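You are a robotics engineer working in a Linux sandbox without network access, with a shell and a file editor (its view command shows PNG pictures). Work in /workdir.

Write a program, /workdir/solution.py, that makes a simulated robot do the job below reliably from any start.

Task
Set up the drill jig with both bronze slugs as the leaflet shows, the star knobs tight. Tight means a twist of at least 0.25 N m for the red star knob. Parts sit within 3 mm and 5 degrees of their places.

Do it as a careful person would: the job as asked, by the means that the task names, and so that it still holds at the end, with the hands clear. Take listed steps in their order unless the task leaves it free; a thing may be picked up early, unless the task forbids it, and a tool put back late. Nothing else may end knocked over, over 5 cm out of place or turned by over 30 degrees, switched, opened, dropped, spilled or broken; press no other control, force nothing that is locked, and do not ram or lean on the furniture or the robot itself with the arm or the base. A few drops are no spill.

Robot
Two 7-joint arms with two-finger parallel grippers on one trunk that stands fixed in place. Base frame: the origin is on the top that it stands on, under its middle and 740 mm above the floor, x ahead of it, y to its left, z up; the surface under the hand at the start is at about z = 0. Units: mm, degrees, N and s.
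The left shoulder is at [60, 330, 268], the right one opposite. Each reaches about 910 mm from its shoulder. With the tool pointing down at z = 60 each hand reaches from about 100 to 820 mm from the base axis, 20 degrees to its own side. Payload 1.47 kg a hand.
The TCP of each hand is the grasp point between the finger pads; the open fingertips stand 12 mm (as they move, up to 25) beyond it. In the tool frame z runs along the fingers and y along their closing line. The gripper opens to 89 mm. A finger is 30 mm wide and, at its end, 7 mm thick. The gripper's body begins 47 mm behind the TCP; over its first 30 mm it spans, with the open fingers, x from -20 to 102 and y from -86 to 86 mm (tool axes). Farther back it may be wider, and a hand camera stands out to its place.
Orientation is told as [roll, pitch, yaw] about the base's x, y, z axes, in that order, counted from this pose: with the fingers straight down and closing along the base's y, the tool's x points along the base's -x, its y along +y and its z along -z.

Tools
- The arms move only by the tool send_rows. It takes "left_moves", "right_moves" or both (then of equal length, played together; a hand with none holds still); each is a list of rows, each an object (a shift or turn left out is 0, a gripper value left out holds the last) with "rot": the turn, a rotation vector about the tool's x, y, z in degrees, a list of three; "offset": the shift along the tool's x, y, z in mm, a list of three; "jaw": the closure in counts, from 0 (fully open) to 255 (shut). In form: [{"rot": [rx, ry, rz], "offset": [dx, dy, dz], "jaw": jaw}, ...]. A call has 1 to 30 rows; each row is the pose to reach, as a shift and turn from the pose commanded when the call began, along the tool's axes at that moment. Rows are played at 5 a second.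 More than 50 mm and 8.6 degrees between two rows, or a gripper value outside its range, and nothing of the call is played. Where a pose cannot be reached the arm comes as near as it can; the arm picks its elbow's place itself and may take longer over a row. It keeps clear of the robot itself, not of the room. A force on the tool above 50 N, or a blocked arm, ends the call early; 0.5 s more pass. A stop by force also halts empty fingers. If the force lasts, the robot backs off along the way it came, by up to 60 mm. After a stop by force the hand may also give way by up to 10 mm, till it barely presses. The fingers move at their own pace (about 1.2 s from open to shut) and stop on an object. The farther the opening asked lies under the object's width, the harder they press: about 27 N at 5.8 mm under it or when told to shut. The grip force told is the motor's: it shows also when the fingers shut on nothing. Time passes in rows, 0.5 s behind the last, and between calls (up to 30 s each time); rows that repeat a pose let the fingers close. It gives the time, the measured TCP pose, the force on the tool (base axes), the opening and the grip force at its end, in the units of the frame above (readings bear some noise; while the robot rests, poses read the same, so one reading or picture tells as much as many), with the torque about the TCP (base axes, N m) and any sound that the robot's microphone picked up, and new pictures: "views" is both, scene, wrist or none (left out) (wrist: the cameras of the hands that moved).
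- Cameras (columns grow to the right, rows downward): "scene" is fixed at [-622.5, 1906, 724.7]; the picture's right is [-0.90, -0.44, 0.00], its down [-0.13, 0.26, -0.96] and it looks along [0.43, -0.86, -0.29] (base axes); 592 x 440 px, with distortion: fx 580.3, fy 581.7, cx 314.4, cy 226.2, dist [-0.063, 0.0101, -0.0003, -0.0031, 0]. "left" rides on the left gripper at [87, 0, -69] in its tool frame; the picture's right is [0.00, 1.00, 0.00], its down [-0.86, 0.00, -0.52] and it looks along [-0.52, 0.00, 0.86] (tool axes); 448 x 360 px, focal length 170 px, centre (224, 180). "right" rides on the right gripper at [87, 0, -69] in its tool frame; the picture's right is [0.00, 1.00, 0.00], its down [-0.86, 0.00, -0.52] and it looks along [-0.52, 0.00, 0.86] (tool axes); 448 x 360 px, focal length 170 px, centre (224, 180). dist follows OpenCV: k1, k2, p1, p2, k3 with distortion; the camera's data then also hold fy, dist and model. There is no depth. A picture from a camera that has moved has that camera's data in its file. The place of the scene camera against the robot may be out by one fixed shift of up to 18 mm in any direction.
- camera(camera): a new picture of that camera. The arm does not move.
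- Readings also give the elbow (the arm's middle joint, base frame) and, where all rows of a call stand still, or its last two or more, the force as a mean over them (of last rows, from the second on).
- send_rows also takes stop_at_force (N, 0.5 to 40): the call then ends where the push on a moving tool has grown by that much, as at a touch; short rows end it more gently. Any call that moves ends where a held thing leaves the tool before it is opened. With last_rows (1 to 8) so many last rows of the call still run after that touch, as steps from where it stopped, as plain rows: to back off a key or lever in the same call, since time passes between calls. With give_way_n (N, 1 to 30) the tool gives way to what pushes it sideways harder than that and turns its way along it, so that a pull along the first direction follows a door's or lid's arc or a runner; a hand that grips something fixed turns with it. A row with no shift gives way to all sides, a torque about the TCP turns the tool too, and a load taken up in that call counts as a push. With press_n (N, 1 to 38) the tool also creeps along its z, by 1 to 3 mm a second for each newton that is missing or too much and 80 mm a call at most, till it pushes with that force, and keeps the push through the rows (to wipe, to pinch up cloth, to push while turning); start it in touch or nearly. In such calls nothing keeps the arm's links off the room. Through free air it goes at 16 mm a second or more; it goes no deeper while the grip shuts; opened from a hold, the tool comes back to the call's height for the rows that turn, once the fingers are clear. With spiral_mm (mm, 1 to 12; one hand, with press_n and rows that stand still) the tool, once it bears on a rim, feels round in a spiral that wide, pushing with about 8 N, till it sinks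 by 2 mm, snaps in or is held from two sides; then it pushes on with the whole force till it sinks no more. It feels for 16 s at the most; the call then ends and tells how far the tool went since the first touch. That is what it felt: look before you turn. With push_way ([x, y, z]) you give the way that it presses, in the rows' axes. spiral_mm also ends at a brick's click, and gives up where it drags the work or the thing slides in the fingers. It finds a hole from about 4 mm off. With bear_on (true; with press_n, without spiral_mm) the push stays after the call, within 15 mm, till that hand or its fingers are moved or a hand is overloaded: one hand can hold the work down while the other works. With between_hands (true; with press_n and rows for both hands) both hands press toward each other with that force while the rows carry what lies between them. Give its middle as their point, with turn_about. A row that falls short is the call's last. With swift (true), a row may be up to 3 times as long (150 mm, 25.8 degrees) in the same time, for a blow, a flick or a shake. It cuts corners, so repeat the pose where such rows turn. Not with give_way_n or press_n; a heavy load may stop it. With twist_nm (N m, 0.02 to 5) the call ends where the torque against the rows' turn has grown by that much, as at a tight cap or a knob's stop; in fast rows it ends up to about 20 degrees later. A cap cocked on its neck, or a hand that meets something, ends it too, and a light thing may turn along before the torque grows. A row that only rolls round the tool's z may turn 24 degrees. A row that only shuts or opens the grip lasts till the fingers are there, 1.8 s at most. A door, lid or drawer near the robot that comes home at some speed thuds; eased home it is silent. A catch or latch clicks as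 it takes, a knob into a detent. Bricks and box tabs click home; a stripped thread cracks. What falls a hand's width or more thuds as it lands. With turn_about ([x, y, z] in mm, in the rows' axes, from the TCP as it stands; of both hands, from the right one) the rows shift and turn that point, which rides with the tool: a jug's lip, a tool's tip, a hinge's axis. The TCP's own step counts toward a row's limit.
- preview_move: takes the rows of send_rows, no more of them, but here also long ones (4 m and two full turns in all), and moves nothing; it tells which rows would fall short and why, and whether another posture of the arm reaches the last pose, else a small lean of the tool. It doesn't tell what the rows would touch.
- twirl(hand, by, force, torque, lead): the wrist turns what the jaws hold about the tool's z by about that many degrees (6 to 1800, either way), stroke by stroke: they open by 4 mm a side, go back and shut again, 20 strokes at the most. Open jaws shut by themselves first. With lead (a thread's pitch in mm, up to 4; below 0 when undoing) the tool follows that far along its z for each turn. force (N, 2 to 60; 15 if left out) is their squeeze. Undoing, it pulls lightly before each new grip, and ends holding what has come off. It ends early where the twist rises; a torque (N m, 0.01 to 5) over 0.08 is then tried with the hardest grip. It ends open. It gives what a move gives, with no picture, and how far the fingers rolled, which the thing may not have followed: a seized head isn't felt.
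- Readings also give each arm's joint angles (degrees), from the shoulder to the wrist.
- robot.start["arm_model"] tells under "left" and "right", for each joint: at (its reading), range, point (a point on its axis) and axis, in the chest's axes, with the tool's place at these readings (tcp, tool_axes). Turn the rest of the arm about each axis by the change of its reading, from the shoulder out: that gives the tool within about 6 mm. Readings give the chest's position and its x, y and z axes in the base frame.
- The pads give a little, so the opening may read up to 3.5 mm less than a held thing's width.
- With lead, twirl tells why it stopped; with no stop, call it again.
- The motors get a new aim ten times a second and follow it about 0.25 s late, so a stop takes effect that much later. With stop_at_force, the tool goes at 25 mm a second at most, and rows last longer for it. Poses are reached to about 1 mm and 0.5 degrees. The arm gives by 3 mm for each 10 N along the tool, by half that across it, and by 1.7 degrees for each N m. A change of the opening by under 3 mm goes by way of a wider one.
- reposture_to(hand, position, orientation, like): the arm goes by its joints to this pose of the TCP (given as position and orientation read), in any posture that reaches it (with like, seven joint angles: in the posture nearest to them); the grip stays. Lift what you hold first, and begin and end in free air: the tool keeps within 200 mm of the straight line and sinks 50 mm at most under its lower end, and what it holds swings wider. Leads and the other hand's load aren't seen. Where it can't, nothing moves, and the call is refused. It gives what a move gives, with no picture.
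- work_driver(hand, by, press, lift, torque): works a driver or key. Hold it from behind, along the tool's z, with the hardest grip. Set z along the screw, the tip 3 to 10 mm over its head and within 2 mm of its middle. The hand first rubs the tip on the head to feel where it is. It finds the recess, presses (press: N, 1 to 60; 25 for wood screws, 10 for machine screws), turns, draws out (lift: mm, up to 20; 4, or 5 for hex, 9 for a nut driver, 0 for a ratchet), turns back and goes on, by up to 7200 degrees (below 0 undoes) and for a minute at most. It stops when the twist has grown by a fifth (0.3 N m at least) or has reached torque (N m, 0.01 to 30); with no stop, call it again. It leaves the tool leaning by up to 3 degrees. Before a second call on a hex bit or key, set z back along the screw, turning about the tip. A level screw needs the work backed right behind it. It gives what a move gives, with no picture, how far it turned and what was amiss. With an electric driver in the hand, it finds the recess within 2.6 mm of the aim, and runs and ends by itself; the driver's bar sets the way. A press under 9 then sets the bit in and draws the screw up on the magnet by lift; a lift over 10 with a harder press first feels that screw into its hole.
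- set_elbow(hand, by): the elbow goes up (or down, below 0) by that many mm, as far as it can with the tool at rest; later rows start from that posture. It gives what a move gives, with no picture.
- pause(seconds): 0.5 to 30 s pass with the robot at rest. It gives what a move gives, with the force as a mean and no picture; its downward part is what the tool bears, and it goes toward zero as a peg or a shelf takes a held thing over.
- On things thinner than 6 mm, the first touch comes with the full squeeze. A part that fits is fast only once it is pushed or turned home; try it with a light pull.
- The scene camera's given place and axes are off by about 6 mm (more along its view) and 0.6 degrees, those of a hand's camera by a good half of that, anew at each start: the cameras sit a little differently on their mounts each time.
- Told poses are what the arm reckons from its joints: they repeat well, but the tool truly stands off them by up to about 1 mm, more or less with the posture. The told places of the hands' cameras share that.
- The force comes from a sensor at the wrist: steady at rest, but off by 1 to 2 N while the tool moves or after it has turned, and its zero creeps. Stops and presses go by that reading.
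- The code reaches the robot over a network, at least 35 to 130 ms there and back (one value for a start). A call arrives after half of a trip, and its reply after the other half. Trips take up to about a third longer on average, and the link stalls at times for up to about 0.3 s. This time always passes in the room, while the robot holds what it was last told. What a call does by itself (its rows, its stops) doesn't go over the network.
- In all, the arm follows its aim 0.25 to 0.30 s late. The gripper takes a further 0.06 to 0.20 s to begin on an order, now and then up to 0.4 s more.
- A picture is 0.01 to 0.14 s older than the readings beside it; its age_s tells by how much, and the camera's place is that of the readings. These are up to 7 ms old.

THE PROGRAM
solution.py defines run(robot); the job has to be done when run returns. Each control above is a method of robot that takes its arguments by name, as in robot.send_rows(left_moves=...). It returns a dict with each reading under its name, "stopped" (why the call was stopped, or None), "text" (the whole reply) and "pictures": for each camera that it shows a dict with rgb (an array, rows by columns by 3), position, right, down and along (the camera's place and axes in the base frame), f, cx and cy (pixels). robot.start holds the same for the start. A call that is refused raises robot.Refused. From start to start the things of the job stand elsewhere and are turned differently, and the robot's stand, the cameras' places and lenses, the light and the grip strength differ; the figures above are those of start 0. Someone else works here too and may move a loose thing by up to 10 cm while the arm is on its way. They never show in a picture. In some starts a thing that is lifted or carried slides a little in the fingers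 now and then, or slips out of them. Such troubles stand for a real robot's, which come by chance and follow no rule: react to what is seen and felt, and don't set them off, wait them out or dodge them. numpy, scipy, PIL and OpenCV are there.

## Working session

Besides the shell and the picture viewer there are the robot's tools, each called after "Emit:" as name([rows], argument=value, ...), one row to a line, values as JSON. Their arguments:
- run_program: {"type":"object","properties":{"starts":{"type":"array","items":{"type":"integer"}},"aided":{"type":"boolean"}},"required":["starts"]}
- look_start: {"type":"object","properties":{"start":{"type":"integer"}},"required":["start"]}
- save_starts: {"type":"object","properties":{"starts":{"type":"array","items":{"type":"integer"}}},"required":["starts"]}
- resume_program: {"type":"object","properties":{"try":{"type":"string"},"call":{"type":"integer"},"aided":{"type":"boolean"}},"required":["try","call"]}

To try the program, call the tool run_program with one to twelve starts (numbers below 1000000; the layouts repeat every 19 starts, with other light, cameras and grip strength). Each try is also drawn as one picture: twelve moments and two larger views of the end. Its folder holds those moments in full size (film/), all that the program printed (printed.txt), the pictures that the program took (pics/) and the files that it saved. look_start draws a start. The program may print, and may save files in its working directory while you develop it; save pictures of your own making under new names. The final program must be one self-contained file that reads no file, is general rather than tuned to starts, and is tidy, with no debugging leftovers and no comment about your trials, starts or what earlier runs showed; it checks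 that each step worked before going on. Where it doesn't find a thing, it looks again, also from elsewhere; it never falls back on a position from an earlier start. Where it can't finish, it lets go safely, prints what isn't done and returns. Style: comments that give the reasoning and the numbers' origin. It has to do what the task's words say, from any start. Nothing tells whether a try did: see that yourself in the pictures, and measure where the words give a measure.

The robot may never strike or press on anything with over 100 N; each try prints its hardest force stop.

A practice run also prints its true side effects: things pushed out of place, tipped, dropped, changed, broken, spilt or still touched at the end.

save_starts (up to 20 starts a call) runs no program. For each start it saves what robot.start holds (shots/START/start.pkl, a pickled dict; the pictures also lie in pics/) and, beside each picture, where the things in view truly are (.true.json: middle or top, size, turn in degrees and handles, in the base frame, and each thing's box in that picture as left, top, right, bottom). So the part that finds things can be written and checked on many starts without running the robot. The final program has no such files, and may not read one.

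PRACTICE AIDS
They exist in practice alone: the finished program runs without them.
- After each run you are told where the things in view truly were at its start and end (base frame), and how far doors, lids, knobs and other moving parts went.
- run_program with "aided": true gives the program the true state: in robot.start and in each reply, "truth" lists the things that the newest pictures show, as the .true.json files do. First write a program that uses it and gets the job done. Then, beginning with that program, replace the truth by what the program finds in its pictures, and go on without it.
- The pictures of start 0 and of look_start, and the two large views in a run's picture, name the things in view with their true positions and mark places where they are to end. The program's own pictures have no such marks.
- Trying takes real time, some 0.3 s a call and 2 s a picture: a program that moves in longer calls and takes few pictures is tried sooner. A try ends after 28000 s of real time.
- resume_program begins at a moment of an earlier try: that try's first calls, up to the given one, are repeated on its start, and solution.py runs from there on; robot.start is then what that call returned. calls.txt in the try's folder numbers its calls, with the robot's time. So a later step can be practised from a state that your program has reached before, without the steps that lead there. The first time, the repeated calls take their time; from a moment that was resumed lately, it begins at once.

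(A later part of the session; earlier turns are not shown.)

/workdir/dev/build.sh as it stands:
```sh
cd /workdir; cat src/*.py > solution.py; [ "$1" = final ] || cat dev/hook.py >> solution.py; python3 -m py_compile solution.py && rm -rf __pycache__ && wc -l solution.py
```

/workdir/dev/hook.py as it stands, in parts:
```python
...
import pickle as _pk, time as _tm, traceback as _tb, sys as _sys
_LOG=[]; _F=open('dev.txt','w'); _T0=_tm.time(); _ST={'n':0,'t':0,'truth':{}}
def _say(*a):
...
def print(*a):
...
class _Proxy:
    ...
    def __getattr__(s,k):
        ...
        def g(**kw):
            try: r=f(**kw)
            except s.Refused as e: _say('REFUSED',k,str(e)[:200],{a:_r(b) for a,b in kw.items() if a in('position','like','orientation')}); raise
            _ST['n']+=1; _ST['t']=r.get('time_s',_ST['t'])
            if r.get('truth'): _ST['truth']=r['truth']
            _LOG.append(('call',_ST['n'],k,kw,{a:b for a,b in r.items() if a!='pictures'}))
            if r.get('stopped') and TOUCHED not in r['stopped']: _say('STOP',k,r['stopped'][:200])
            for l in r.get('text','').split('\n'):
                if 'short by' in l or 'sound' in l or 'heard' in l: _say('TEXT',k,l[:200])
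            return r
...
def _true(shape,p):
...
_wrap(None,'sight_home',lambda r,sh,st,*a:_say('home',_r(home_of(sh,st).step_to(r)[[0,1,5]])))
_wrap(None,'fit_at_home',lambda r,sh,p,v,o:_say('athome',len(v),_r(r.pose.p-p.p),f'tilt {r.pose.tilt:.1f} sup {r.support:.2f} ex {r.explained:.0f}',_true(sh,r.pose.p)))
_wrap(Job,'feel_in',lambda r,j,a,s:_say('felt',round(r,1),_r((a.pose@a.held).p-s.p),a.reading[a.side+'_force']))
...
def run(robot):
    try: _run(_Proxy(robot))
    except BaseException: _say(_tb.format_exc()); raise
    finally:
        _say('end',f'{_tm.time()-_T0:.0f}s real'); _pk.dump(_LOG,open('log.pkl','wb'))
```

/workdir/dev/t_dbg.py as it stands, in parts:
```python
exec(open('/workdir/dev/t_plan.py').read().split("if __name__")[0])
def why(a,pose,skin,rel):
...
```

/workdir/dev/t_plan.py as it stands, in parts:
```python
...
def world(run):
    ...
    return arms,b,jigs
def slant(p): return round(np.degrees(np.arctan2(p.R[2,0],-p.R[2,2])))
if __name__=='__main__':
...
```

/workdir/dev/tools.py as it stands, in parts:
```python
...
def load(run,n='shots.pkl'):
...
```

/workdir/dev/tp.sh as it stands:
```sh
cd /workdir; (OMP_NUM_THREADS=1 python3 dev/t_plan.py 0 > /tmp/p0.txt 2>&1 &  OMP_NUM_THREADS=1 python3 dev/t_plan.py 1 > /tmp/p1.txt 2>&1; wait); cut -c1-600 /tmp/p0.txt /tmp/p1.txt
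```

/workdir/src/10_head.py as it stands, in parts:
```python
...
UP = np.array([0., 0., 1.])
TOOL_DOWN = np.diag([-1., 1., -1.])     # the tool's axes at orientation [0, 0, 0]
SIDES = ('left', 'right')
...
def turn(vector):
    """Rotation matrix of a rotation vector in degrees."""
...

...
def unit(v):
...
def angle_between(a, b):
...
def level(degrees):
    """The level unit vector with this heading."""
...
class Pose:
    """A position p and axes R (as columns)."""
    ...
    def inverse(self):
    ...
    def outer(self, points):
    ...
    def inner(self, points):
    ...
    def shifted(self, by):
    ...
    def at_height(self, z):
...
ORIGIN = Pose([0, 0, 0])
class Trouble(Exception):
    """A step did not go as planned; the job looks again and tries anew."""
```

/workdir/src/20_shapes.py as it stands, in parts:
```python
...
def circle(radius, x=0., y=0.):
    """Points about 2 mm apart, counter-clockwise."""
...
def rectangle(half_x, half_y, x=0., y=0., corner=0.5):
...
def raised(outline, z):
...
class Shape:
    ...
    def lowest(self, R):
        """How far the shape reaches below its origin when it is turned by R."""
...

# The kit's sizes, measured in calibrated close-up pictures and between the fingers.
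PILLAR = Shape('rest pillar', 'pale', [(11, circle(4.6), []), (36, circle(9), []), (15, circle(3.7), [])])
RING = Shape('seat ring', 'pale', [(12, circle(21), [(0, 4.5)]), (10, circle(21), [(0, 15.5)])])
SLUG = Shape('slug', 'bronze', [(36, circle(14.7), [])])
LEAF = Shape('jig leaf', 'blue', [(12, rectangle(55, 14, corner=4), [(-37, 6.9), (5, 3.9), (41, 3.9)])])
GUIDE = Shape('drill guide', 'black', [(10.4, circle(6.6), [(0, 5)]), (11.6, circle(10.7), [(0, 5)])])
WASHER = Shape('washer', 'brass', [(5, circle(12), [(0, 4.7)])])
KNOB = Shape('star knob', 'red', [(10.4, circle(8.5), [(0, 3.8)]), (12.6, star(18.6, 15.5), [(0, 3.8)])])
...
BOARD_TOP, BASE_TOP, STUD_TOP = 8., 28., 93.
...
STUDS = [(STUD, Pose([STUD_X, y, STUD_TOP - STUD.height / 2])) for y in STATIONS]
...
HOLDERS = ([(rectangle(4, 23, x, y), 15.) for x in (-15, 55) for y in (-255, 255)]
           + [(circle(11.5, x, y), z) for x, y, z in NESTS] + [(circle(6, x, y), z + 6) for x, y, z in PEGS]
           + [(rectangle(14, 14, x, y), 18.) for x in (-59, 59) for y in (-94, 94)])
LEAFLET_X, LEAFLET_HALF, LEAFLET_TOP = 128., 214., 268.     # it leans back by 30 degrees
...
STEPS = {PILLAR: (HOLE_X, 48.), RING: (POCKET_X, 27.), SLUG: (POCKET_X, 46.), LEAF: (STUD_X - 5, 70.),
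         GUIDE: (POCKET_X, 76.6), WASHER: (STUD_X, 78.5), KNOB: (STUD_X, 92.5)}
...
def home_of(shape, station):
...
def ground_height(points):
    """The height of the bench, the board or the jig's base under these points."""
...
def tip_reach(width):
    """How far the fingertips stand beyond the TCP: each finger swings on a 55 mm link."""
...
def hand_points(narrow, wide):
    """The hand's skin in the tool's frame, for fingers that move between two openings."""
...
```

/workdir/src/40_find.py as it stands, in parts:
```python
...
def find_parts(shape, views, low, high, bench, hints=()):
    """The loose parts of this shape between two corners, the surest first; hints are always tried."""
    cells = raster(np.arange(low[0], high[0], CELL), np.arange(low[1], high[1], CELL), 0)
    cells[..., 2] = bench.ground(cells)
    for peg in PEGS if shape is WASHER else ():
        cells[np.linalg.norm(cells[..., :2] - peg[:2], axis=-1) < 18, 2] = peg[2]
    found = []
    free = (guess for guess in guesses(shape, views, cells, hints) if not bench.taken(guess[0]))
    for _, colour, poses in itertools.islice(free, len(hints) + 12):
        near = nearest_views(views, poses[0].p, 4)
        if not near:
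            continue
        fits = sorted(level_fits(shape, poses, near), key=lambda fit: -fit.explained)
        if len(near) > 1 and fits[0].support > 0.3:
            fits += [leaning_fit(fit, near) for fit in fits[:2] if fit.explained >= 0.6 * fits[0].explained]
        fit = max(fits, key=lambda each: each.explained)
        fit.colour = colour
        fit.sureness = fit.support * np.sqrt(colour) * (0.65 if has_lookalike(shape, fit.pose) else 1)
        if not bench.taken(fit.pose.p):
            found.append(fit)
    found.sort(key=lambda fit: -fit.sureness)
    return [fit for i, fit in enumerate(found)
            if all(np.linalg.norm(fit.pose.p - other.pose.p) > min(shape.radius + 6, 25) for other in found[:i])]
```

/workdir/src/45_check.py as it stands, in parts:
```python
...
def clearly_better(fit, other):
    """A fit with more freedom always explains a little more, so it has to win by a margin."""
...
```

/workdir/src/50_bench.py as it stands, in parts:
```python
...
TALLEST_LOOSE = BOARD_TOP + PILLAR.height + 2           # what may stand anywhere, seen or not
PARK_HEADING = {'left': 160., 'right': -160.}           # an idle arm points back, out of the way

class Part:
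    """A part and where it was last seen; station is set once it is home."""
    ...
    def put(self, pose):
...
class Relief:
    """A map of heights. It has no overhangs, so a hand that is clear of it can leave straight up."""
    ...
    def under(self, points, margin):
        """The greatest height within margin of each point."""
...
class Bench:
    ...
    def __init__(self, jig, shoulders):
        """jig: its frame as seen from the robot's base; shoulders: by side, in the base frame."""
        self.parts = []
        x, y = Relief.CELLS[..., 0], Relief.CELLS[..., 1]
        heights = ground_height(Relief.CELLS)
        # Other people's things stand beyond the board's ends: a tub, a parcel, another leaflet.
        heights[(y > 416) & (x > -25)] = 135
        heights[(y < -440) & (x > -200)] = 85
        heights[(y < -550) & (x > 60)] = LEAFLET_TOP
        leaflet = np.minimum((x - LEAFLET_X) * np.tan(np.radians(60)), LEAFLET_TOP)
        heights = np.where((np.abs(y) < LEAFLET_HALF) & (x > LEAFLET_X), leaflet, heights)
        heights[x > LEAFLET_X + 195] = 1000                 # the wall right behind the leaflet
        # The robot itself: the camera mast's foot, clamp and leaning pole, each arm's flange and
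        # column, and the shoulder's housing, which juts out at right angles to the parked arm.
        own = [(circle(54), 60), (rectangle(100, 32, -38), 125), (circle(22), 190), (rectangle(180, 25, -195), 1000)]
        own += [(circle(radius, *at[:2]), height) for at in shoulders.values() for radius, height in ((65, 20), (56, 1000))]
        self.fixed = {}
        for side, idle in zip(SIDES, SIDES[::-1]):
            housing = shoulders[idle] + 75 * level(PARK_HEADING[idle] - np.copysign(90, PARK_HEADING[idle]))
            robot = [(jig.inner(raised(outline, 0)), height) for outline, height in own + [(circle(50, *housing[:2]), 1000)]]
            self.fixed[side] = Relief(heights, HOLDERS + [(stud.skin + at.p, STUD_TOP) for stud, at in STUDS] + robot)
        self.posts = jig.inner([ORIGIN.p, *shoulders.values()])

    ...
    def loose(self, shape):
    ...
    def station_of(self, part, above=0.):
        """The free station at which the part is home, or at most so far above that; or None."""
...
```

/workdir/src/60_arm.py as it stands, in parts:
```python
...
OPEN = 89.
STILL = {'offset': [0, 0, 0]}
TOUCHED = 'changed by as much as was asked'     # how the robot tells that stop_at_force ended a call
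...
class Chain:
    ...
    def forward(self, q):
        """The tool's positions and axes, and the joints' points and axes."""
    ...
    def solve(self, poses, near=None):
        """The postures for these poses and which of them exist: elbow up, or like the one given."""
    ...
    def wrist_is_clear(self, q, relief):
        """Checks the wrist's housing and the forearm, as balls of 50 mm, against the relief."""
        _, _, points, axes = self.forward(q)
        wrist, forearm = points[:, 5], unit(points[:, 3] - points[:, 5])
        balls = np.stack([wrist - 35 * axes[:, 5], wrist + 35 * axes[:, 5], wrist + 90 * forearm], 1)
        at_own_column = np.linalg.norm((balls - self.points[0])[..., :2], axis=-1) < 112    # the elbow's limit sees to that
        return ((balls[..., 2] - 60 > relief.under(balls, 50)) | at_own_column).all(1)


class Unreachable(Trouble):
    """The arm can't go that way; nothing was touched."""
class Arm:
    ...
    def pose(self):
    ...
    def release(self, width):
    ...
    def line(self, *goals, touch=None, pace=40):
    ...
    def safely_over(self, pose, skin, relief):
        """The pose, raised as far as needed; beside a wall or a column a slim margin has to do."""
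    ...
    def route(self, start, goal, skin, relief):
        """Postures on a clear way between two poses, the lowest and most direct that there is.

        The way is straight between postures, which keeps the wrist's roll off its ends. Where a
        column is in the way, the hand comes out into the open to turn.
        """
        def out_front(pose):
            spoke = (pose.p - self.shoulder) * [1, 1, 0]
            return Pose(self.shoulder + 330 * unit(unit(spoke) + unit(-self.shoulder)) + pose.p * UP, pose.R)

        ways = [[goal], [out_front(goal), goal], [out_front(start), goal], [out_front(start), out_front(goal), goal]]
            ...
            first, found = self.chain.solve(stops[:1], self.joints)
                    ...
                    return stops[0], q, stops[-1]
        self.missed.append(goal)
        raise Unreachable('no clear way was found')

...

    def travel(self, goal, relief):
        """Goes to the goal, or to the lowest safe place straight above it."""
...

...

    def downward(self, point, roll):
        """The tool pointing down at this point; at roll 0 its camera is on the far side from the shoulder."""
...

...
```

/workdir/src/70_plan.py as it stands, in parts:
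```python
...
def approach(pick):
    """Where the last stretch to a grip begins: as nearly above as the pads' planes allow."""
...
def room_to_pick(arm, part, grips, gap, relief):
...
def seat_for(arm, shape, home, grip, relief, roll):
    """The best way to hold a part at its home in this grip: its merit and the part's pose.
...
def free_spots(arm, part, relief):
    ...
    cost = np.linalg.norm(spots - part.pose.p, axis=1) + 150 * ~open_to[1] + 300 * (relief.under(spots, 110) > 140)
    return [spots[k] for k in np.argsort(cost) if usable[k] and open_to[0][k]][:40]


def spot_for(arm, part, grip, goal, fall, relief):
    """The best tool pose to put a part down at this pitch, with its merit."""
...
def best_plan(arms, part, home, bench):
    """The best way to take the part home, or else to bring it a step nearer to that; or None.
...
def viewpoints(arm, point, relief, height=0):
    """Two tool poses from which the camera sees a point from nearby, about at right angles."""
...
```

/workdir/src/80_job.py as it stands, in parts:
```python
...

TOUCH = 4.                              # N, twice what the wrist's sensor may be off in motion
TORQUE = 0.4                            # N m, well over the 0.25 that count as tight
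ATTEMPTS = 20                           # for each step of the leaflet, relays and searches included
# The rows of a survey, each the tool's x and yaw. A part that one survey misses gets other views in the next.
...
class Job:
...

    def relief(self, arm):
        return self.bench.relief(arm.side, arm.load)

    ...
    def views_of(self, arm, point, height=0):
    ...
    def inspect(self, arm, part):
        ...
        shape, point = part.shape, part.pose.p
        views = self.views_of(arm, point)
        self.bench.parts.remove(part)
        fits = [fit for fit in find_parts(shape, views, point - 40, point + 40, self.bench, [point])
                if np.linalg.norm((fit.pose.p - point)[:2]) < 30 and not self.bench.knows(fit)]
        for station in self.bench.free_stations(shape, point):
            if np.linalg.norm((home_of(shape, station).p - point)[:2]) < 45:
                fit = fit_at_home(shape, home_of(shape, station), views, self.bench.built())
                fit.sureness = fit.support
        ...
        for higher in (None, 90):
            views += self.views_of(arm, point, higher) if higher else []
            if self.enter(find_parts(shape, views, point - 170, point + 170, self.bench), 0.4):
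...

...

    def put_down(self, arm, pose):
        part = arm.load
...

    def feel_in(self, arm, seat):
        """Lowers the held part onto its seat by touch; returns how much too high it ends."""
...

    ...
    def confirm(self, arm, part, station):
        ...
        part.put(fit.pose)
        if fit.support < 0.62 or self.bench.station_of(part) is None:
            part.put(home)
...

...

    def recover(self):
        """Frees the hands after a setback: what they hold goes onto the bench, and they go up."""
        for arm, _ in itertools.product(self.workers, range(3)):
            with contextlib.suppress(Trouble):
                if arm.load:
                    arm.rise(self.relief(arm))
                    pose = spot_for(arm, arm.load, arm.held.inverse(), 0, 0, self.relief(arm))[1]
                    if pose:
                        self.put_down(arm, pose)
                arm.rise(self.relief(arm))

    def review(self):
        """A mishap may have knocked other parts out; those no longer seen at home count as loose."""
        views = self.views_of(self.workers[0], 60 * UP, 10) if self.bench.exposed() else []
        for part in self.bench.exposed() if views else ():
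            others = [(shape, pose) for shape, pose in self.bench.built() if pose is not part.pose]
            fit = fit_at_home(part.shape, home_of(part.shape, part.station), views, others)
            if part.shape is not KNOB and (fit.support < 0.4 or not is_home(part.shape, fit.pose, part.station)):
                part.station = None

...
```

```bash
cd /workdir; cat > dev/sub.py <<'E'
def sub(p,a,b):
    p='/workdir/src/'+p if not p.startswith(('src','dev','/')) else p
    s=open(p).read(); assert s.count(a)==1,(p,a,s.count(a)); open(p,'w').write(s.replace(a,b))
def between(p,a,b,new):
    """replaces from the start of a up to the start of b"""
    p='/workdir/src/'+p; s=open(p).read(); assert s.count(a)==1,(a,s.count(a)); i=s.index(a); j=s.index(b,i) if b else len(s); open(p,'w').write(s[:i]+new+s[j:])
E
python3 - <<'E'
exec(open('/workdir/dev/sub.py').read())
sub('20_shapes.py',"# The kit's sizes, measured in calibrated close-up pictures and between the fingers.","# The kit's sizes, measured in calibrated close-up pictures; chamfers make the radii a little small.")
sub('20_shapes.py',"[(12, circle(21), [(0, 4.5)]), (10, circle(21), [(0, 15.5)])]","[(12, circle(20.7), [(0, 4.5)]), (10, circle(20.7), [(0, 15.5)])]")
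sub('20_shapes.py',"circle(14.7)","circle(14.5)")
sub('20_shapes.py',"[(10.4, circle(6.6), [(0, 5)]), (11.6, circle(10.7), [(0, 5)])]","[(10.4, circle(6.6), [(0, 5.5)]), (11.6, circle(10.5), [(0, 5.5)])]")
sub('20_shapes.py',"[(5, circle(12), [(0, 4.7)])]","[(5, circle(11.8), [(0, 4.7)])]")
between('50_bench.py',"        # The robot itself:","        self.posts",'''        # The robot itself: the camera mast's foot, clamp and leaning pole, each arm's column, and
        # the shoulder's housing, which juts out at right angles to the parked arm. The pole and the
        # columns include the 20 mm by which the robot keeps its hands off them.
        own = [(circle(54), 60), (rectangle(100, 32, -38), 125), (circle(42), TALL), (rectangle(180, 45, -195), TALL)]
        own += [(circle(COLUMN_RADIUS, *at[:2]), TALL) for at in shoulders.values()]
        studs = [(stud.skin + at.p, STUD_TOP) for stud, at in STUDS]
        self.fixed = {}
        for side, idle in zip(SIDES, SIDES[::-1]):
            housing = shoulders[idle] + 75 * level(PARK_HEADING[idle] - np.copysign(90, PARK_HEADING[idle]))
            robot = [(jig.inner(raised(outline, 0)), height)
                     for outline, height in own + [(circle(60, *housing[:2]), TALL)]]
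            self.fixed[side] = Relief(heights, HOLDERS + studs + robot)
''')
sub('50_bench.py',"heights[x > LEAFLET_X + 195] = 1000                 #","heights[x > LEAFLET_X + 195] = TALL                 #")
sub('50_bench.py',"PARK_HEADING = {","TALL, COLUMN_RADIUS = 1000., 72.\nPARK_HEADING = {")
sub('60_arm.py',"""        at_own_column = np.linalg.norm((balls - self.points[0])[..., :2], axis=-1) < 112    # the elbow's limit sees to that
""","""        # The elbow's limit keeps them off the arm's own column.
        at_own_column = np.linalg.norm((balls - self.points[0])[..., :2], axis=-1) < COLUMN_RADIUS + 56
""")
between('60_arm.py',"    def travel(self","    def downward",'''    def draw_back(self):
        """Moves a little toward the jig and so away from the columns, where the robot bars many moves."""
        way = self.pose.p * [1, 1, 0]
        if np.linalg.norm(way) > 220:
            with contextlib.suppress(Unreachable):
                self.line(self.pose.shifted(-35 * unit(way)), touch=TOUCH)

    def travel(self, goal, relief):
        """Goes to the goal, or to the lowest safe place straight above it."""
        skin = self.skin()
        goal = self.safely_over(goal, skin, relief)
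        usual, other = (self.glide, self.swing) if self.load else (self.swing, self.glide)
        for move in (usual, other, usual):
            try:
                first, q, last = self.route(self.safely_over(self.pose, skin, relief), goal, skin, relief)
                if first.p[2] > self.pose.p[2] + 1:
                    self.line(first)
                move(q, last)
                if last.p[2] > goal.p[2] + 1:
                    self.line(goal)
                return
            except Unreachable as trouble:
                reason = trouble
                if relief.under(self.pose.outer(skin), 30).max() == TALL:
                    self.draw_back()
        self.missed.append(goal)
        raise reason

    def rise(self, relief):
        for _ in range(3):
            with contextlib.suppress(Unreachable):
                return self.line(self.safely_over(self.pose, self.skin(), relief))
            self.draw_back()
        raise Unreachable('the hand could not be raised')

''')
sub('60_arm.py',"""        self.missed.append(goal)
        raise Unreachable('no clear way was found')""","""        raise Unreachable('no clear way was found')""")
sub('60_arm.py',"STILL = {","TOUCH = 4.                              # N, twice what the wrist's sensor may be off in motion\nSTILL = {")
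sub('80_job.py',"TOUCH = 4.                              # N, twice what the wrist's sensor may be off in motion\n","")
sub('80_job.py',"""        views = self.views_of(arm, point)
        self.bench.parts.remove(part)
""","""        views = self.views_of(arm, point)
        for other in self.workers[1:]:
            views = views or self.views_of(other, point)
        if not views:
            raise Trouble(f'no camera got a view of the {shape.name}')
        self.bench.parts.remove(part)
""")
sub('80_job.py',"""                fit.sureness = fit.support
                if not fits or not clearly_better(fits[0], fit):""","""                if fit.sureness > AT_HOME and not (fits and clearly_better(fits[0], fit)):""")
sub('80_job.py',"views += self.views_of(arm, point, higher) if higher else []","views += self.views_of(self.workers[0], point, higher) if higher else []")
sub('80_job.py',"if fit.support < 0.62 or self.bench.station_of(part) is None:","if fit.sureness < AT_HOME + 0.12 or self.bench.station_of(part) is None:     # one view proves less than two")
sub('80_job.py',"(fit.support < 0.4 or not is_home","(fit.sureness < AT_HOME or not is_home")
sub('80_job.py',"ATTEMPTS = 20 ","AT_HOME = 0.5                           # a part in its place fits at 0.65 or better, one beside it at 0.55 or worse\nATTEMPTS = 20 ")
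between('80_job.py',"    def put_down(self","    def feel_in",'''    def let_go(self, arm, pose):
        """Lowers the held part until it bears on something, near the tool pose given, and leaves it."""
        part = arm.load
        if not arm.line(pose.shifted(8 * UP), touch=TOUCH):
            arm.line(pose.shifted(-UP), touch=TOUCH, pace=2)
        at = arm.pose @ arm.held
        part.put(at.at_height(ground_height(at.p) + part.shape.lowest(at.R)))
        arm.release(arm.width + 14)
        arm.line(approach(arm.pose))
        arm.rise(self.relief(arm))

    def put_down(self, arm, pose):
        arm.travel(pose, self.relief(arm))
        self.let_go(arm, pose)

''')
between('80_job.py',"    def recover(self","    def review",'''    def recover(self):
        """Frees the hands after a setback: what they hold goes onto the bench, and they go up."""
        for arm, last_resort in itertools.product(self.workers, (False, False, True)):
            with contextlib.suppress(Trouble):
                if arm.load and last_resort:
                    at = arm.pose @ arm.held
                    self.let_go(arm, arm.pose.shifted(UP * (ground_height(at.p) + arm.load.shape.lowest(at.R) - at.p[2])))
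                elif arm.load:
                    arm.rise(self.relief(arm))
                    if pose := spot_for(arm, arm.load, arm.held.inverse(), 0, 0, self.relief(arm))[1]:
                        self.put_down(arm, pose)
        for arm in self.workers:
            with contextlib.suppress(Trouble):
                arm.rise(self.relief(arm))

''')
sub('40_find.py',"""    found = []
    free =""","""    if not views:
        return []
    found = []
    free =""")
E
sed -n '/def guesses/,/^def nearest/p' src/40_find.py >/dev/null; bash dev/build.sh; time bash dev/tp.sh
```

```text
1862 solution.py
start0 16s turn slug@[260, 373]/0 l -15>-15 m43; turn guide@[163, -47]/179 l -15>75 m25; turn guide@[154, -94]/90 l -15>75 m32; turn guide@[156, 346]/177 r -15>72 m16; turn guide@[105, 131]/90 r -15>75 m33; turn guide@[105, 131]/0 l -15>-15 m41; tight washer@[254, 205]/0 6.5 l
start20 12s tight washer@[255, 205]/0 6.5 l; turn knob@[85, -172]/0 l -15>-15 m42; turn knob@[104, -144]/0 l 0>0 m43; turn knob@[104, -144]/0 l 0>0 m43; turn knob@[104, -144]/0 l 0>0 m43
start22 9s turn ring@[88, 172]/0 l -30>-30 m42; turn knob@[212, -333]/0 l 0>0 m44
start24 8s turn guide@[111, 109]/0 l -15>-15 m42; tight washer@[256, 204]/0 6.6 l; turn knob@[148, 232]/0 r -15>-15 m42
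start26 7s turn slug@[151, 261]/0 r -15>-15 m44; tight washer@[256, 205]/0 6.6 l
start28 6s turn leaf@[205, 317]/23 l 45>45 m21
start31 10s turn pillar@[510, -169]/90 l -30>-30 m31; turn pillar@[230, -220]/90 l -15>75 m34; turn ring@[146, 238]/14 r -15>-26 m43
start33 7s turn guide@[81, 117]/0 l -15>-15 m41; tight washer@[254, 157]/0 7.2 l
start36 5s tight washer@[254, 205]/0 6.5 l
start10 11s turn slug@[177, -39]/89 l -15>74 m37; turn guide@[576, 298]/91 l 30>30 m26; turn guide@[481, 206]/91 l 0>0 m43; turn guide@[456, 206]/91 r 60>-31 m33; tight washer@[256, 206]/0 6.5 l
start21 7s tight washer@[255, 157]/0 7.2 l; turn knob@[187, -115]/57 l -15>42 m39
start23 22s turn slug@[75, -158]/0 l -15>-15 m44; turn slug@[79, -145]/0 l -15>-15 m44; turn slug@[79, -145]/0 l -15>-15 m44; turn slug@[79, -145]/0 l -15>-15 m44; turn guide@[177, -304]/0 l -15>-15 m42; turn guide@[104, -145]/0 l 0>0 m43; turn guide@[104, -145]/0 l 0>0 m43; turn guide@[104, -145]/0 l 0>0 m43
start25 5s tight washer@[257, 205]/0 6.6 l
start27 9s turn ring@[97, -116]/0 l -15>-15 m43; tight washer@[205, 107]/0 7.3 l; turn knob@[170, -393]/0 r -30>-30 m40; turn knob@[70, 66]/0 r -30>-30 m39
start30 8s turn pillar@[88, 170]/0 l -30>-30 m44; turn knob@[195, -405]/52 r -30>-30 m38; turn knob@[304, -421]/52 r 0>52 m32
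start32 6s tight washer@[254, 204]/0 6.5 l; turn knob@[193, -83]/57 l -15>42 m38
start35 13s turn slug@[243, -410]/0 l -30>-30 m43; turn slug@[106, -144]/0 l 0>0 m45; turn slug@[106, -144]/0 l 0>0 m45; turn slug@[106, -144]/0 l 0>0 m45; tight guide@[504, -53]/0 7.3 l
start37 11s turn slug@[278, 375]/0 l -15>-15 m44; turn guide@[98, 162]/0 r 0>0 m43; turn guide@[107, 130]/0 l -15>-15 m41; tight washer@[257, 205]/0 6.6 l
real	1m59.326s
user	3m43.061s
sys	0m1.489s
```

```bash
cd /workdir; cat > dev/t_x.py <<'E'
import sys; sys.argv=['x']; __name__='m'
exec(open('/workdir/dev/t_plan.py').read())
arms,b,jigs=world('008_start20')
part=[p for p in b.loose(KNOB) if p.pose.p[1]<0][0]
for xy in ((85,-172),(104,-144)):
  part.put(Pose(jigs['left'].inner([*xy,11.5])))
  for a in arms:
    rel=b.relief(a.side,part); grips=[Pose([0,0,0.5+tip_reach(33)],turn(s*UP)@TOOL_DOWN) for s in range(0,360,60)]
    room,q=room_to_pick(a,part,grips,7,rel); print(xy,a.side,room,q.round()[:2],seat_for(a,KNOB,home_of(KNOB,-50),grips[0],rel,0)[0])
    q,ex=a.chain.solve([part.pose@g for g in grips]); print(ex,a.chain.wrist_is_clear(q,rel))
    _,_,pts,ax=a.chain.forward(q[:1]); w=pts[0,5]; fa=unit(pts[0,3]-w); print(jigs['left'].outer([w-35*ax[0,5],w+35*ax[0,5],w+90*fa]).round())
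E
python3 dev/t_x.py
```

```text
(85, -172) left [0. 0. 0. 0. 0. 0.] [[ 87.  23.   0. 121.   0.  36. -93.]
 [  0.   0.   0.   0.   0.   0.   0.]] 14.269718572157071
[ True  True  True  True  True  True] [False False False False False False]
[[ 46. -98. 283.]
 [116. -94. 283.]
 [ 78. -29. 343.]]
(85, -172) right [0. 0. 0. 0. 0. 0.] [[  82.  -52.    0. -169.   -0.   41.  -98.]
 [   0.    0.    0.    0.    0.    0.    0.]] 13.970205848864863
[False False False False False False] [ True  True  True  True  True  True]
[[ 109. -252.  283.]
 [  40. -242.  283.]
 [  64. -320.  336.]]
(104, -144) left [0. 0. 0. 0. 0. 0.] [[ 85.  19.   0. 127.   0.  33. -95.]
 [ 85.  19.   0. 127.  -0.  33. -35.]] 14.269718572157071
[ True  True  True  True  True  True] [False False False False False False]
[[ 62. -72. 283.]
 [132. -65. 283.]
 [ 91.  -4. 346.]]
(104, -144) right [0. 0. 0. 0. 0. 0.] [[  77.  -35.    0. -176.   -0.   31. -103.]
 [  77.  -35.    0. -176.    0.   31. -163.]] 13.970205848864863
[False False False False False False] [ True  True  True  True  True  True]
[[ 122. -226.  283.]
 [  53. -211.  283.]
 [  74. -279.  348.]]
```

```bash
cd /workdir; python3 - <<'E'
exec(open('/workdir/dev/sub.py').read())
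sub('50_bench.py',"(circle(42), TALL), (rectangle(180, 45, -195), TALL)]","(circle(30), 200), (rectangle(180, 35, -195), TALL)]")
sub('50_bench.py',"""The pole and the
        # columns include the 20 mm by which the robot keeps its hands off them.""","""The pole and the
        # columns include the 10 to 15 mm by which the robot keeps its hands off them.""")
sub('70_plan.py',"""    return [spots[k] for k in np.argsort(cost) if usable[k] and open_to[0][k]][:40]
""","""    spots = [spots[k] for k in np.argsort(cost) if usable[k] and open_to[0][k]][:60]
    hands = [arm.downward(spot + 30 * UP, roll) for spot in spots for roll in (-90, 0, 90)]
    room = arm.room(hands, hand_points(20, 50), relief)[0].reshape(-1, 3) if spots else ()
    return [spot for spot, each in zip(spots, room) if np.count_nonzero(each) > 1][:40]
""")
sub('dev/t_plan.py',"def slant(p): return round(np.degrees(np.arctan2(p.R[2,0],-p.R[2,2])))","def slant(p): return round(angle_between(p.axis,-UP))")
E
time bash dev/tp.sh
```

```text
start0 13s turn slug@[260, 373]/0 l 15>15 m44; turn guide@[163, -47]/179 l 15>75 m24; turn guide@[154, -94]/90 l 15>75 m32; turn guide@[156, 346]/177 r 15>72 m16; turn guide@[105, 131]/90 r 15>75 m33; tight washer@[254, 205]/0 6.5 l
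start20 5s tight washer@[255, 205]/0 6.5 l
start22 7s turn knob@[212, -333]/0 l 0>0 m44
start24 6s tight washer@[256, 204]/0 6.6 l; turn knob@[148, 232]/0 r 15>15 m42
start26 7s turn slug@[151, 261]/0 r 15>15 m44; tight washer@[256, 205]/0 6.6 l
start28 6s turn leaf@[205, 317]/23 l 45>45 m21
start31 10s turn pillar@[510, -169]/90 l 30>30 m31; turn pillar@[230, -220]/90 l 15>75 m34; turn ring@[146, 238]/14 r 18>26 m43
start33 5s tight washer@[254, 157]/0 7.2 l
start36 5s tight washer@[254, 205]/0 6.5 l
start10 11s turn slug@[177, -39]/89 l 15>74 m37; turn guide@[576, 298]/91 l 30>30 m26; turn guide@[481, 206]/91 l 0>0 m43; turn guide@[456, 206]/91 r 60>31 m33; tight washer@[256, 206]/0 6.5 l
start21 7s tight washer@[255, 157]/0 7.2 l; turn knob@[187, -115]/57 l 30>27 m40
start23 7s turn guide@[177, -304]/0 l 15>15 m42
start25 5s tight washer@[257, 205]/0 6.6 l
start27 8s tight washer@[205, 107]/0 7.3 l; turn knob@[170, -393]/0 r 30>30 m40; turn knob@[70, 66]/0 r 15>15 m40
start30 7s turn knob@[195, -405]/52 r 30>30 m38; turn knob@[304, -421]/52 r 0>52 m32
start32 7s tight washer@[254, 204]/0 6.5 l; turn knob@[193, -83]/57 l 15>42 m38
start35 7s turn slug@[243, -410]/0 l 30>30 m43; tight guide@[504, -53]/0 7.3 l
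start37 8s turn slug@[278, 375]/0 l 15>15 m44; tight washer@[257, 205]/0 6.6 l
real	1m32.155s
user	3m0.309s
sys	0m1.177s
```

```bash
cd /workdir; cat > dev/t_cov.py <<'E'
import sys; A=sys.argv[1:]; sys.argv=['x']; __name__='m'
exec(open('/workdir/dev/t_plan.py').read())
arms,b,jigs=world('008_start22'); J=jigs['left']
for shape in [list(STEPS)[int(k)] for k in A]:
    print(shape.name)
    for r in (80,92,105,125,160,220):
        row=[]
        for bearing in (-110,-80,-50,-20,10,40,70):
            p=J.inner(np.array([60,330,0])+(r+shape.radius*(r==80)*0)*level(bearing)); p[2]=ground_height(p)+shape.height/2
            if r<66+min(shape.radius,21): row.append('   .   '); continue
            b.parts=[Part(shape,Pose(p,turn((bearing+90)*UP)),1)]
            pl=best_plan(arms,b.parts[0],home_of(shape,50),b)
            nv=[len(viewpoints(a,p,b.relief(a.side)))//2 for a in arms]
            row.append(('NONE ' if not pl else f"{pl.arm.side[0]}{'D' if pl.aside is None else 'r'}{slant(pl.pick):<3d}")+''.join(map(str,nv)))
        print(r,' '.join(row),flush=True)
E
(OMP_NUM_THREADS=1 python3 dev/t_cov.py 0 1 2 > /tmp/c0.txt 2>&1 & OMP_NUM_THREADS=1 python3 dev/t_cov.py 3 4 5 6 > /tmp/c1.txt 2>&1; wait); cat /tmp/c0.txt /tmp/c1.txt
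```

```text
rest pillar
80 NONE 11 NONE 11 NONE 11 NONE 11 NONE 11 NONE 11 NONE 10
92 NONE 11 NONE 11 NONE 11 NONE 11 NONE 11 NONE 11 NONE 10
105 lr30 11 lr30 11 rr15 11 rr15 11 lr30 11 lr30 11 lr30 10
125 rD0  11 rD0  11 rD0  11 rD0  11 lr30 11 lr30 11 lr30 10
160 lr30 11 rD0  11 rD0  11 rD0  11 lr30 11 lr30 11 lr30 10
220 lr30 11 rD0  11 rD0  11 rD0  11 lr15 11 lr15 10 lr15 10
seat ring
80    .       .       .       .       .       .       .   
92 NONE 11 rr75 11 rr60 11 rr60 11 NONE 11 NONE 11 NONE 10
105 lr30 11 lr30 11 rr15 11 rr15 11 lr30 11 lr30 11 lr30 10
125 rD0  11 rD0  11 rD0  11 rD0  11 lr30 11 lr30 11 lr30 10
160 rr15 11 rD0  11 rD0  11 rD0  11 rr15 11 lr30 11 lr30 10
220 lr30 11 rD0  11 rD0  11 rD0  11 lr15 11 lr15 10 lr15 10
slug
80    .       .       .       .       .       .       .   
92 NONE 11 NONE 11 rr75 11 rr75 11 NONE 11 NONE 11 NONE 10
105 lr30 11 lr30 11 rr15 11 rr15 11 lr30 11 lr30 11 lr30 10
125 rD0  11 rD0  11 rD0  11 rD0  11 lr30 11 lr30 11 lr30 10
160 lr30 11 rD0  11 rD0  11 rD0  11 rr15 11 lr30 11 lr30 10
220 lr15 11 rD0  11 rD0  11 rD0  11 lr15 11 lr15 10 lr15 10
jig leaf
80    .       .       .       .       .       .       .   
92 NONE 11 NONE 11 NONE 11 NONE 11 NONE 11 NONE 11 NONE 10
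105 NONE 11 NONE 11 NONE 11 NONE 11 NONE 11 NONE 11 NONE 10
125 rr75 11 rr75 11 NONE 11 NONE 11 NONE 11 NONE 11 NONE 10
160 rD0  11 rD0  11 rD0  11 rD0  11 rD0  11 lr45 11 lr45 10
220 lr30 11 rD0  11 rD0  11 rD0  11 rD0  11 lr30 10 lr30 10
drill guide
80 NONE 11 NONE 11 NONE 11 NONE 11 NONE 11 NONE 11 NONE 10
92 NONE 11 NONE 11 rr60 11 rr60 11 NONE 11 NONE 11 NONE 10
105 lr30 11 lr30 11 rr15 11 rr15 11 lr30 11 lr30 11 lr30 10
125 rD0  11 rD0  11 rD0  11 rD0  11 lr30 11 lr30 11 lr30 10
160 lr30 11 rD0  11 rD0  11 rD0  11 rr15 11 lr30 11 lr30 10
220 lr15 11 rD0  11 rD0  11 rD0  11 lr15 11 lr15 10 lr15 10
washer
80 NONE 11 NONE 11 NONE 11 NONE 11 NONE 11 NONE 11 NONE 10
92 NONE 11 NONE 11 NONE 11 NONE 11 NONE 11 NONE 11 NONE 10
105 NONE 11 NONE 11 NONE 11 NONE 11 NONE 11 NONE 11 NONE 10
125 rD0  11 rD0  11 rD0  11 rD0  11 NONE 11 NONE 11 NONE 10
160 NONE 11 rD0  11 rD0  11 rD0  11 NONE 11 NONE 11 NONE 10
220 NONE 11 rD0  11 NONE 11 rD0  11 NONE 11 NONE 10 NONE 10
star knob
80    .       .       .       .       .       .       .   
92 NONE 11 NONE 11 NONE 11 NONE 11 NONE 11 NONE 11 NONE 10
105 NONE 11 rr75 11 rr60 11 rr60 11 rr60 11 NONE 11 NONE 10
125 lr30 11 rr15 11 rr15 11 rr15 11 rr15 11 lr30 11 lr30 10
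160 rr15 11 rD0  11 rD0  11 rD0  11 rr15 11 lr30 11 lr30 10
220 lr15 11 rD0  11 rD0  11 rD0  11 lr15 11 lr15 10 lr15 10
```

```bash
cd /workdir; python3 - <<'E'
exec(open('/workdir/dev/sub.py').read())
sub('50_bench.py','''        self.parts = []
        x, y =''','''        self.parts, self.fixed, self.jig, self.shoulders = [], {}, jig, shoulders
        self.posts = jig.inner([ORIGIN.p, *shoulders.values()])
        self.map_obstacles(COLUMN_RADIUS)

    def map_obstacles(self, column_radius):
        x, y =''')
between('50_bench.py',"        # The robot itself:","    def relief",'''        # The robot itself: the camera mast's foot, clamp and leaning pole, each arm's column, and
        # the shoulder's housing, which juts out at right angles to the parked arm.
        own = [(circle(54), 60), (rectangle(100, 32, -38), 125), (circle(30), 200), (rectangle(180, 35, -195), TALL)]
        own += [(circle(radius, *at[:2]), height) for at in self.shoulders.values()
                for radius, height in ((65, 20), (column_radius, TALL))]
        studs = [(stud.skin + at.p, STUD_TOP) for stud, at in STUDS]
        for side, idle in zip(SIDES, SIDES[::-1]):
            housing = self.shoulders[idle] + 75 * level(PARK_HEADING[idle] - np.copysign(90, PARK_HEADING[idle]))
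            robot = [(self.jig.inner(raised(outline, 0)), height)
                     for outline, height in own + [(circle(55, *housing[:2]), TALL)]]
            self.fixed[side] = Relief(heights, HOLDERS + studs + robot)

''')
sub('50_bench.py',"TALL, COLUMN_RADIUS = 1000., 72.\n","""TALL = 1000.
# An arm's column is 56 mm in radius, but the robot mostly keeps its hands some 15 mm off it.
BARE_COLUMN_RADIUS, COLUMN_RADIUS = 56., 72.
""")
sub('80_job.py',"""        for arm in self.workers:
            arm.missed.clear()
""","""        # Next time every way is tried again, even those that pass close by a column.
        self.bench.map_obstacles(BARE_COLUMN_RADIUS)
        for arm in self.workers:
            arm.missed.clear()
""")
sub('dev/hook.py',"            try: r=f(**kw)\n","            t0=_tm.time()\n            try: r=f(**kw); kk=k+('V' if kw.get('views') else ''); _PROF[kk]=_PROF.get(kk,0)+_tm.time()-t0\n")
sub('dev/hook.py',"_LOG=[];","_PROF={}; _LOG=[];")
sub('dev/hook.py',"_say('end',f'{_tm.time()-_T0:.0f}s real')","_say('end',f'{_tm.time()-_T0:.0f}s real',{k:round(v) for k,v in _PROF.items()})")
sub('dev/hook.py',"sup {r.support:.2f} ex {r.explained:.0f}',_true(sh,r.pose.p)))","sup {r.support:.2f} sure {r.sureness:.2f}',_true(sh,r.pose.p)))")
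E
bash dev/build.sh
```

```text
1872 solution.py
```

Emit:
run_program(starts=[57,48], aided=true)

```text
start 57: the program ran to its end; ended at 911 s after 485 calls; force stops 0; side effects: none; picture: runs/013_start57/film.png
truly, at the start (base frame, mm): white seat ring middle [470.0, 205.0, 19.0], turned -90.0 degrees; bronze slug middle [260.0, 373.0, 26.0], turned 111.0 degrees; rest pillar middle [160.0, -67.0, 31.0], turned -48.0 degrees; blue jig leaf middle [263.0, 108.0, 14.0], turned 55.0 degrees; black drill guide middle [156.0, 346.0, 11.0], turned -37.0 degrees; thick washer middle [255.0, 205.0, 18.0], turned -90.0 degrees; white seat ring middle [280.0, -1.0, 19.0], turned -134.0 degrees; bronze slug middle [254.0, -302.0, 26.0], turned -147.0 degrees; rest pillar middle [157.0, 141.0, 31.0], turned -178.0 degrees; blue jig leaf middle [478.0, -283.0, 14.0], turned -108.0 degrees; black drill guide middle [163.0, -47.0, 11.0], turned 74.0 degrees; thick washer middle [255.0, -145.0, 18.0], turned -90.0 degrees; red star knob middle [333.0, 358.0, 20.0], turned -7.0 degrees; red star knob middle [466.0, -160.0, 20.0], turned -155.0 degrees; jig base middle [410.0, 30.0, 51.0], turned -90.0 degrees; jig kit board middle [370.0, 30.0, 10.0], turned -90.0 degrees
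truly, at the end (base frame, mm): white seat ring middle [376.0, 80.0, 27.0], turned -108.0 degrees; bronze slug middle [376.0, 80.0, 46.0], turned 55.0 degrees; rest pillar middle [454.0, -20.0, 48.0], turned -100.0 degrees; blue jig leaf middle [412.0, 80.0, 70.0], turned -90.0 degrees; black drill guide middle [156.0, 346.0, 11.0], turned -37.0 degrees; thick washer middle [255.0, 205.0, 18.0], turned -90.0 degrees; rest pillar middle [454.0, 80.0, 48.0], turned 113.0 degrees; blue jig leaf middle [413.0, -19.0, 70.0], turned -90.0 degrees; black drill guide middle [376.0, -20.0, 76.0], turned 7.0 degrees; thick washer middle [255.0, -145.0, 18.0], turned -90.0 degrees; red star knob middle [333.0, 358.0, 20.0], turned -7.0 degrees; jig kit board middle [370.0, 30.0, 10.0], turned -90.0 degrees; jig base middle [410.0, 30.0, 51.0], turned -90.0 degrees; blue t-shirt middle [549.0, 567.0, 50.0], its own corners (two of the hem, then the upper outer ends) [[506.0, 468.0, 6.0], [525.0, 500.0, 5.0], [589.0, 470.0, 35.0], [574.0, 470.0, 8.0]], the middle of its top edge [571.0, 625.0, 82.0], 13% lying open
truly, parts that move: brown mailer back wall turns from 90 (shut) to 0 (open) degrees: -0 at the start, -0 to -0 on the way, -0 at the end; brown mailer left back ear turns from 90 (shut) to 0 (open) degrees: 0 at the start, 0 to 0 on the way, 0 at the end; brown mailer lid turns from 90 (shut) to 0 (open) degrees: -0 at the start, -0 to -0 on the way, -0 at the end; brown mailer right back ear turns from 90 (shut) to 0 (open) degrees: 0 at the start, 0 to 0 on the way, 0 at the end; brown mailer tuck flap turns from 90 (shut) to 0 (open) degrees: -0 at the start, -0 to -0 on the way, -0 at the end; brown mailer left inner wall turns from 90 (shut) to 0 (open) degrees: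 0 at the start, 0 to 0 on the way, 0 at the end
[307] Setback: the arm fell short.
[314] A view was left out: no clear way was found.
[327] Setback: the robot refused: it found no way there; nothing moved.
[344] Setback: the arm fell short.
[403] Setback: no clear way was found.
[450] Setback: the arm fell short.
[454] Setback: no clear way was found.
[456] Setback: no clear way was found.
[458] Setback: no clear way was found.
[460] Setback: no clear way was found.
[462] Setback: no clear way was found.
[464] Setback: no clear way was found.
[466] Setback: no clear way was found.
[468] Setback: no clear way was found.
[470] Setback: no clear way was found.
[472] Setback: no clear way was found.
[474] Setback: no clear way was found.
[476] Setback: no clear way was found.
[478] Setback: no clear way was found.
[480] Giving up: a drill guide could not be set.
[482] Not done: 1 x drill guide, 2 x washer, 2 x star knob

start 48: the program ran to its end; ended at 1460 s after 580 calls; force stops 0; side effects: none; picture: runs/013_start48/film.png
truly, at the start (base frame, mm): white seat ring middle [284.0, 40.0, 19.0], turned -3.0 degrees; bronze slug middle [176.0, -40.0, 15.0], turned -85.0 degrees; rest pillar middle [205.0, 123.0, 31.0], turned -1.0 degrees; blue jig leaf middle [449.0, 344.0, 18.0], turned 17.0 degrees; black drill guide middle [575.0, 298.0, 11.0], turned 90.0 degrees; thick washer middle [255.0, 205.0, 18.0], turned -90.0 degrees; white seat ring middle [272.0, -34.0, 19.0], turned -15.0 degrees; bronze slug middle [377.0, -305.0, 26.0], turned -165.0 degrees; rest pillar middle [140.0, -154.0, 31.0], turned -28.0 degrees; blue jig leaf middle [402.0, -158.0, 14.0], turned 135.0 degrees; black drill guide middle [497.0, -121.0, 19.0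], turned -71.0 degrees; thick washer middle [255.0, -145.0, 18.0], turned -90.0 degrees; red star knob middle [325.0, 246.0, 20.0], turned -145.0 degrees; red star knob middle [256.0, -304.0, 20.0], turned -156.0 degrees; jig base middle [410.0, 30.0, 51.0], turned -90.0 degrees; jig kit board middle [370.0, 30.0, 10.0], turned -90.0 degrees
truly, at the end (base frame, mm): white seat ring middle [376.0, 80.0, 27.0], turned 12.0 degrees; bronze slug middle [376.0, -21.0, 46.0], turned -18.0 degrees; rest pillar middle [454.0, 80.0, 48.0], turned 43.0 degrees; blue jig leaf middle [414.0, 80.0, 70.0], turned -90.0 degrees; black drill guide middle [376.0, 80.0, 76.0], turned 140.0 degrees; thick washer middle [418.0, 81.0, 78.0], turned -91.0 degrees; white seat ring middle [376.0, -20.0, 27.0], turned 9.0 degrees; bronze slug middle [376.0, 81.0, 46.0], turned -133.0 degrees; rest pillar middle [454.0, -20.0, 48.0], turned 35.0 degrees; blue jig leaf middle [413.0, -20.0, 70.0], turned -90.0 degrees; black drill guide middle [376.0, -20.0, 76.0], turned -85.0 degrees; thick washer middle [418.0, -20.0, 78.0], turned -106.0 degrees; red star knob middle [418.0, 80.0, 92.0], turned 124.0 degrees; red star knob middle [418.0, -20.0, 92.0], turned -148.0 degrees
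truly, parts that move: brown mailer left lid wing turns from 90 (shut) to 0 (open) degrees: 0 at the start, 0 to 0 on the way, 0 at the end; brown mailer front wall turns from 90 (shut) to 0 (open) degrees: 0 at the start, 0 to 0 on the way, 0 at the end; brown mailer left front ear turns from 90 (shut) to 0 (open) degrees: -0 at the start, -0 to -0 on the way, -0 at the end; brown mailer left outer wall turns from 90 (shut) to 0 (open) degrees: 0 at the start, 0 to 0 on the way, 0 at the end
[56] A view was left out: no clear way was found.
[185] Setback: no clear way was found.
[334] A view was left out: no clear way was found.
[334] A view was left out: no clear way was found.
[351] Setback: the fingers shut at 0 mm instead of on the drill guide.
[362] Setback: the drill guide is not where it was.
[416] A view was left out: no clear way was found.
[416] A view was left out: no clear way was found.
[580] The jig is set up and both star knobs are tight.
```

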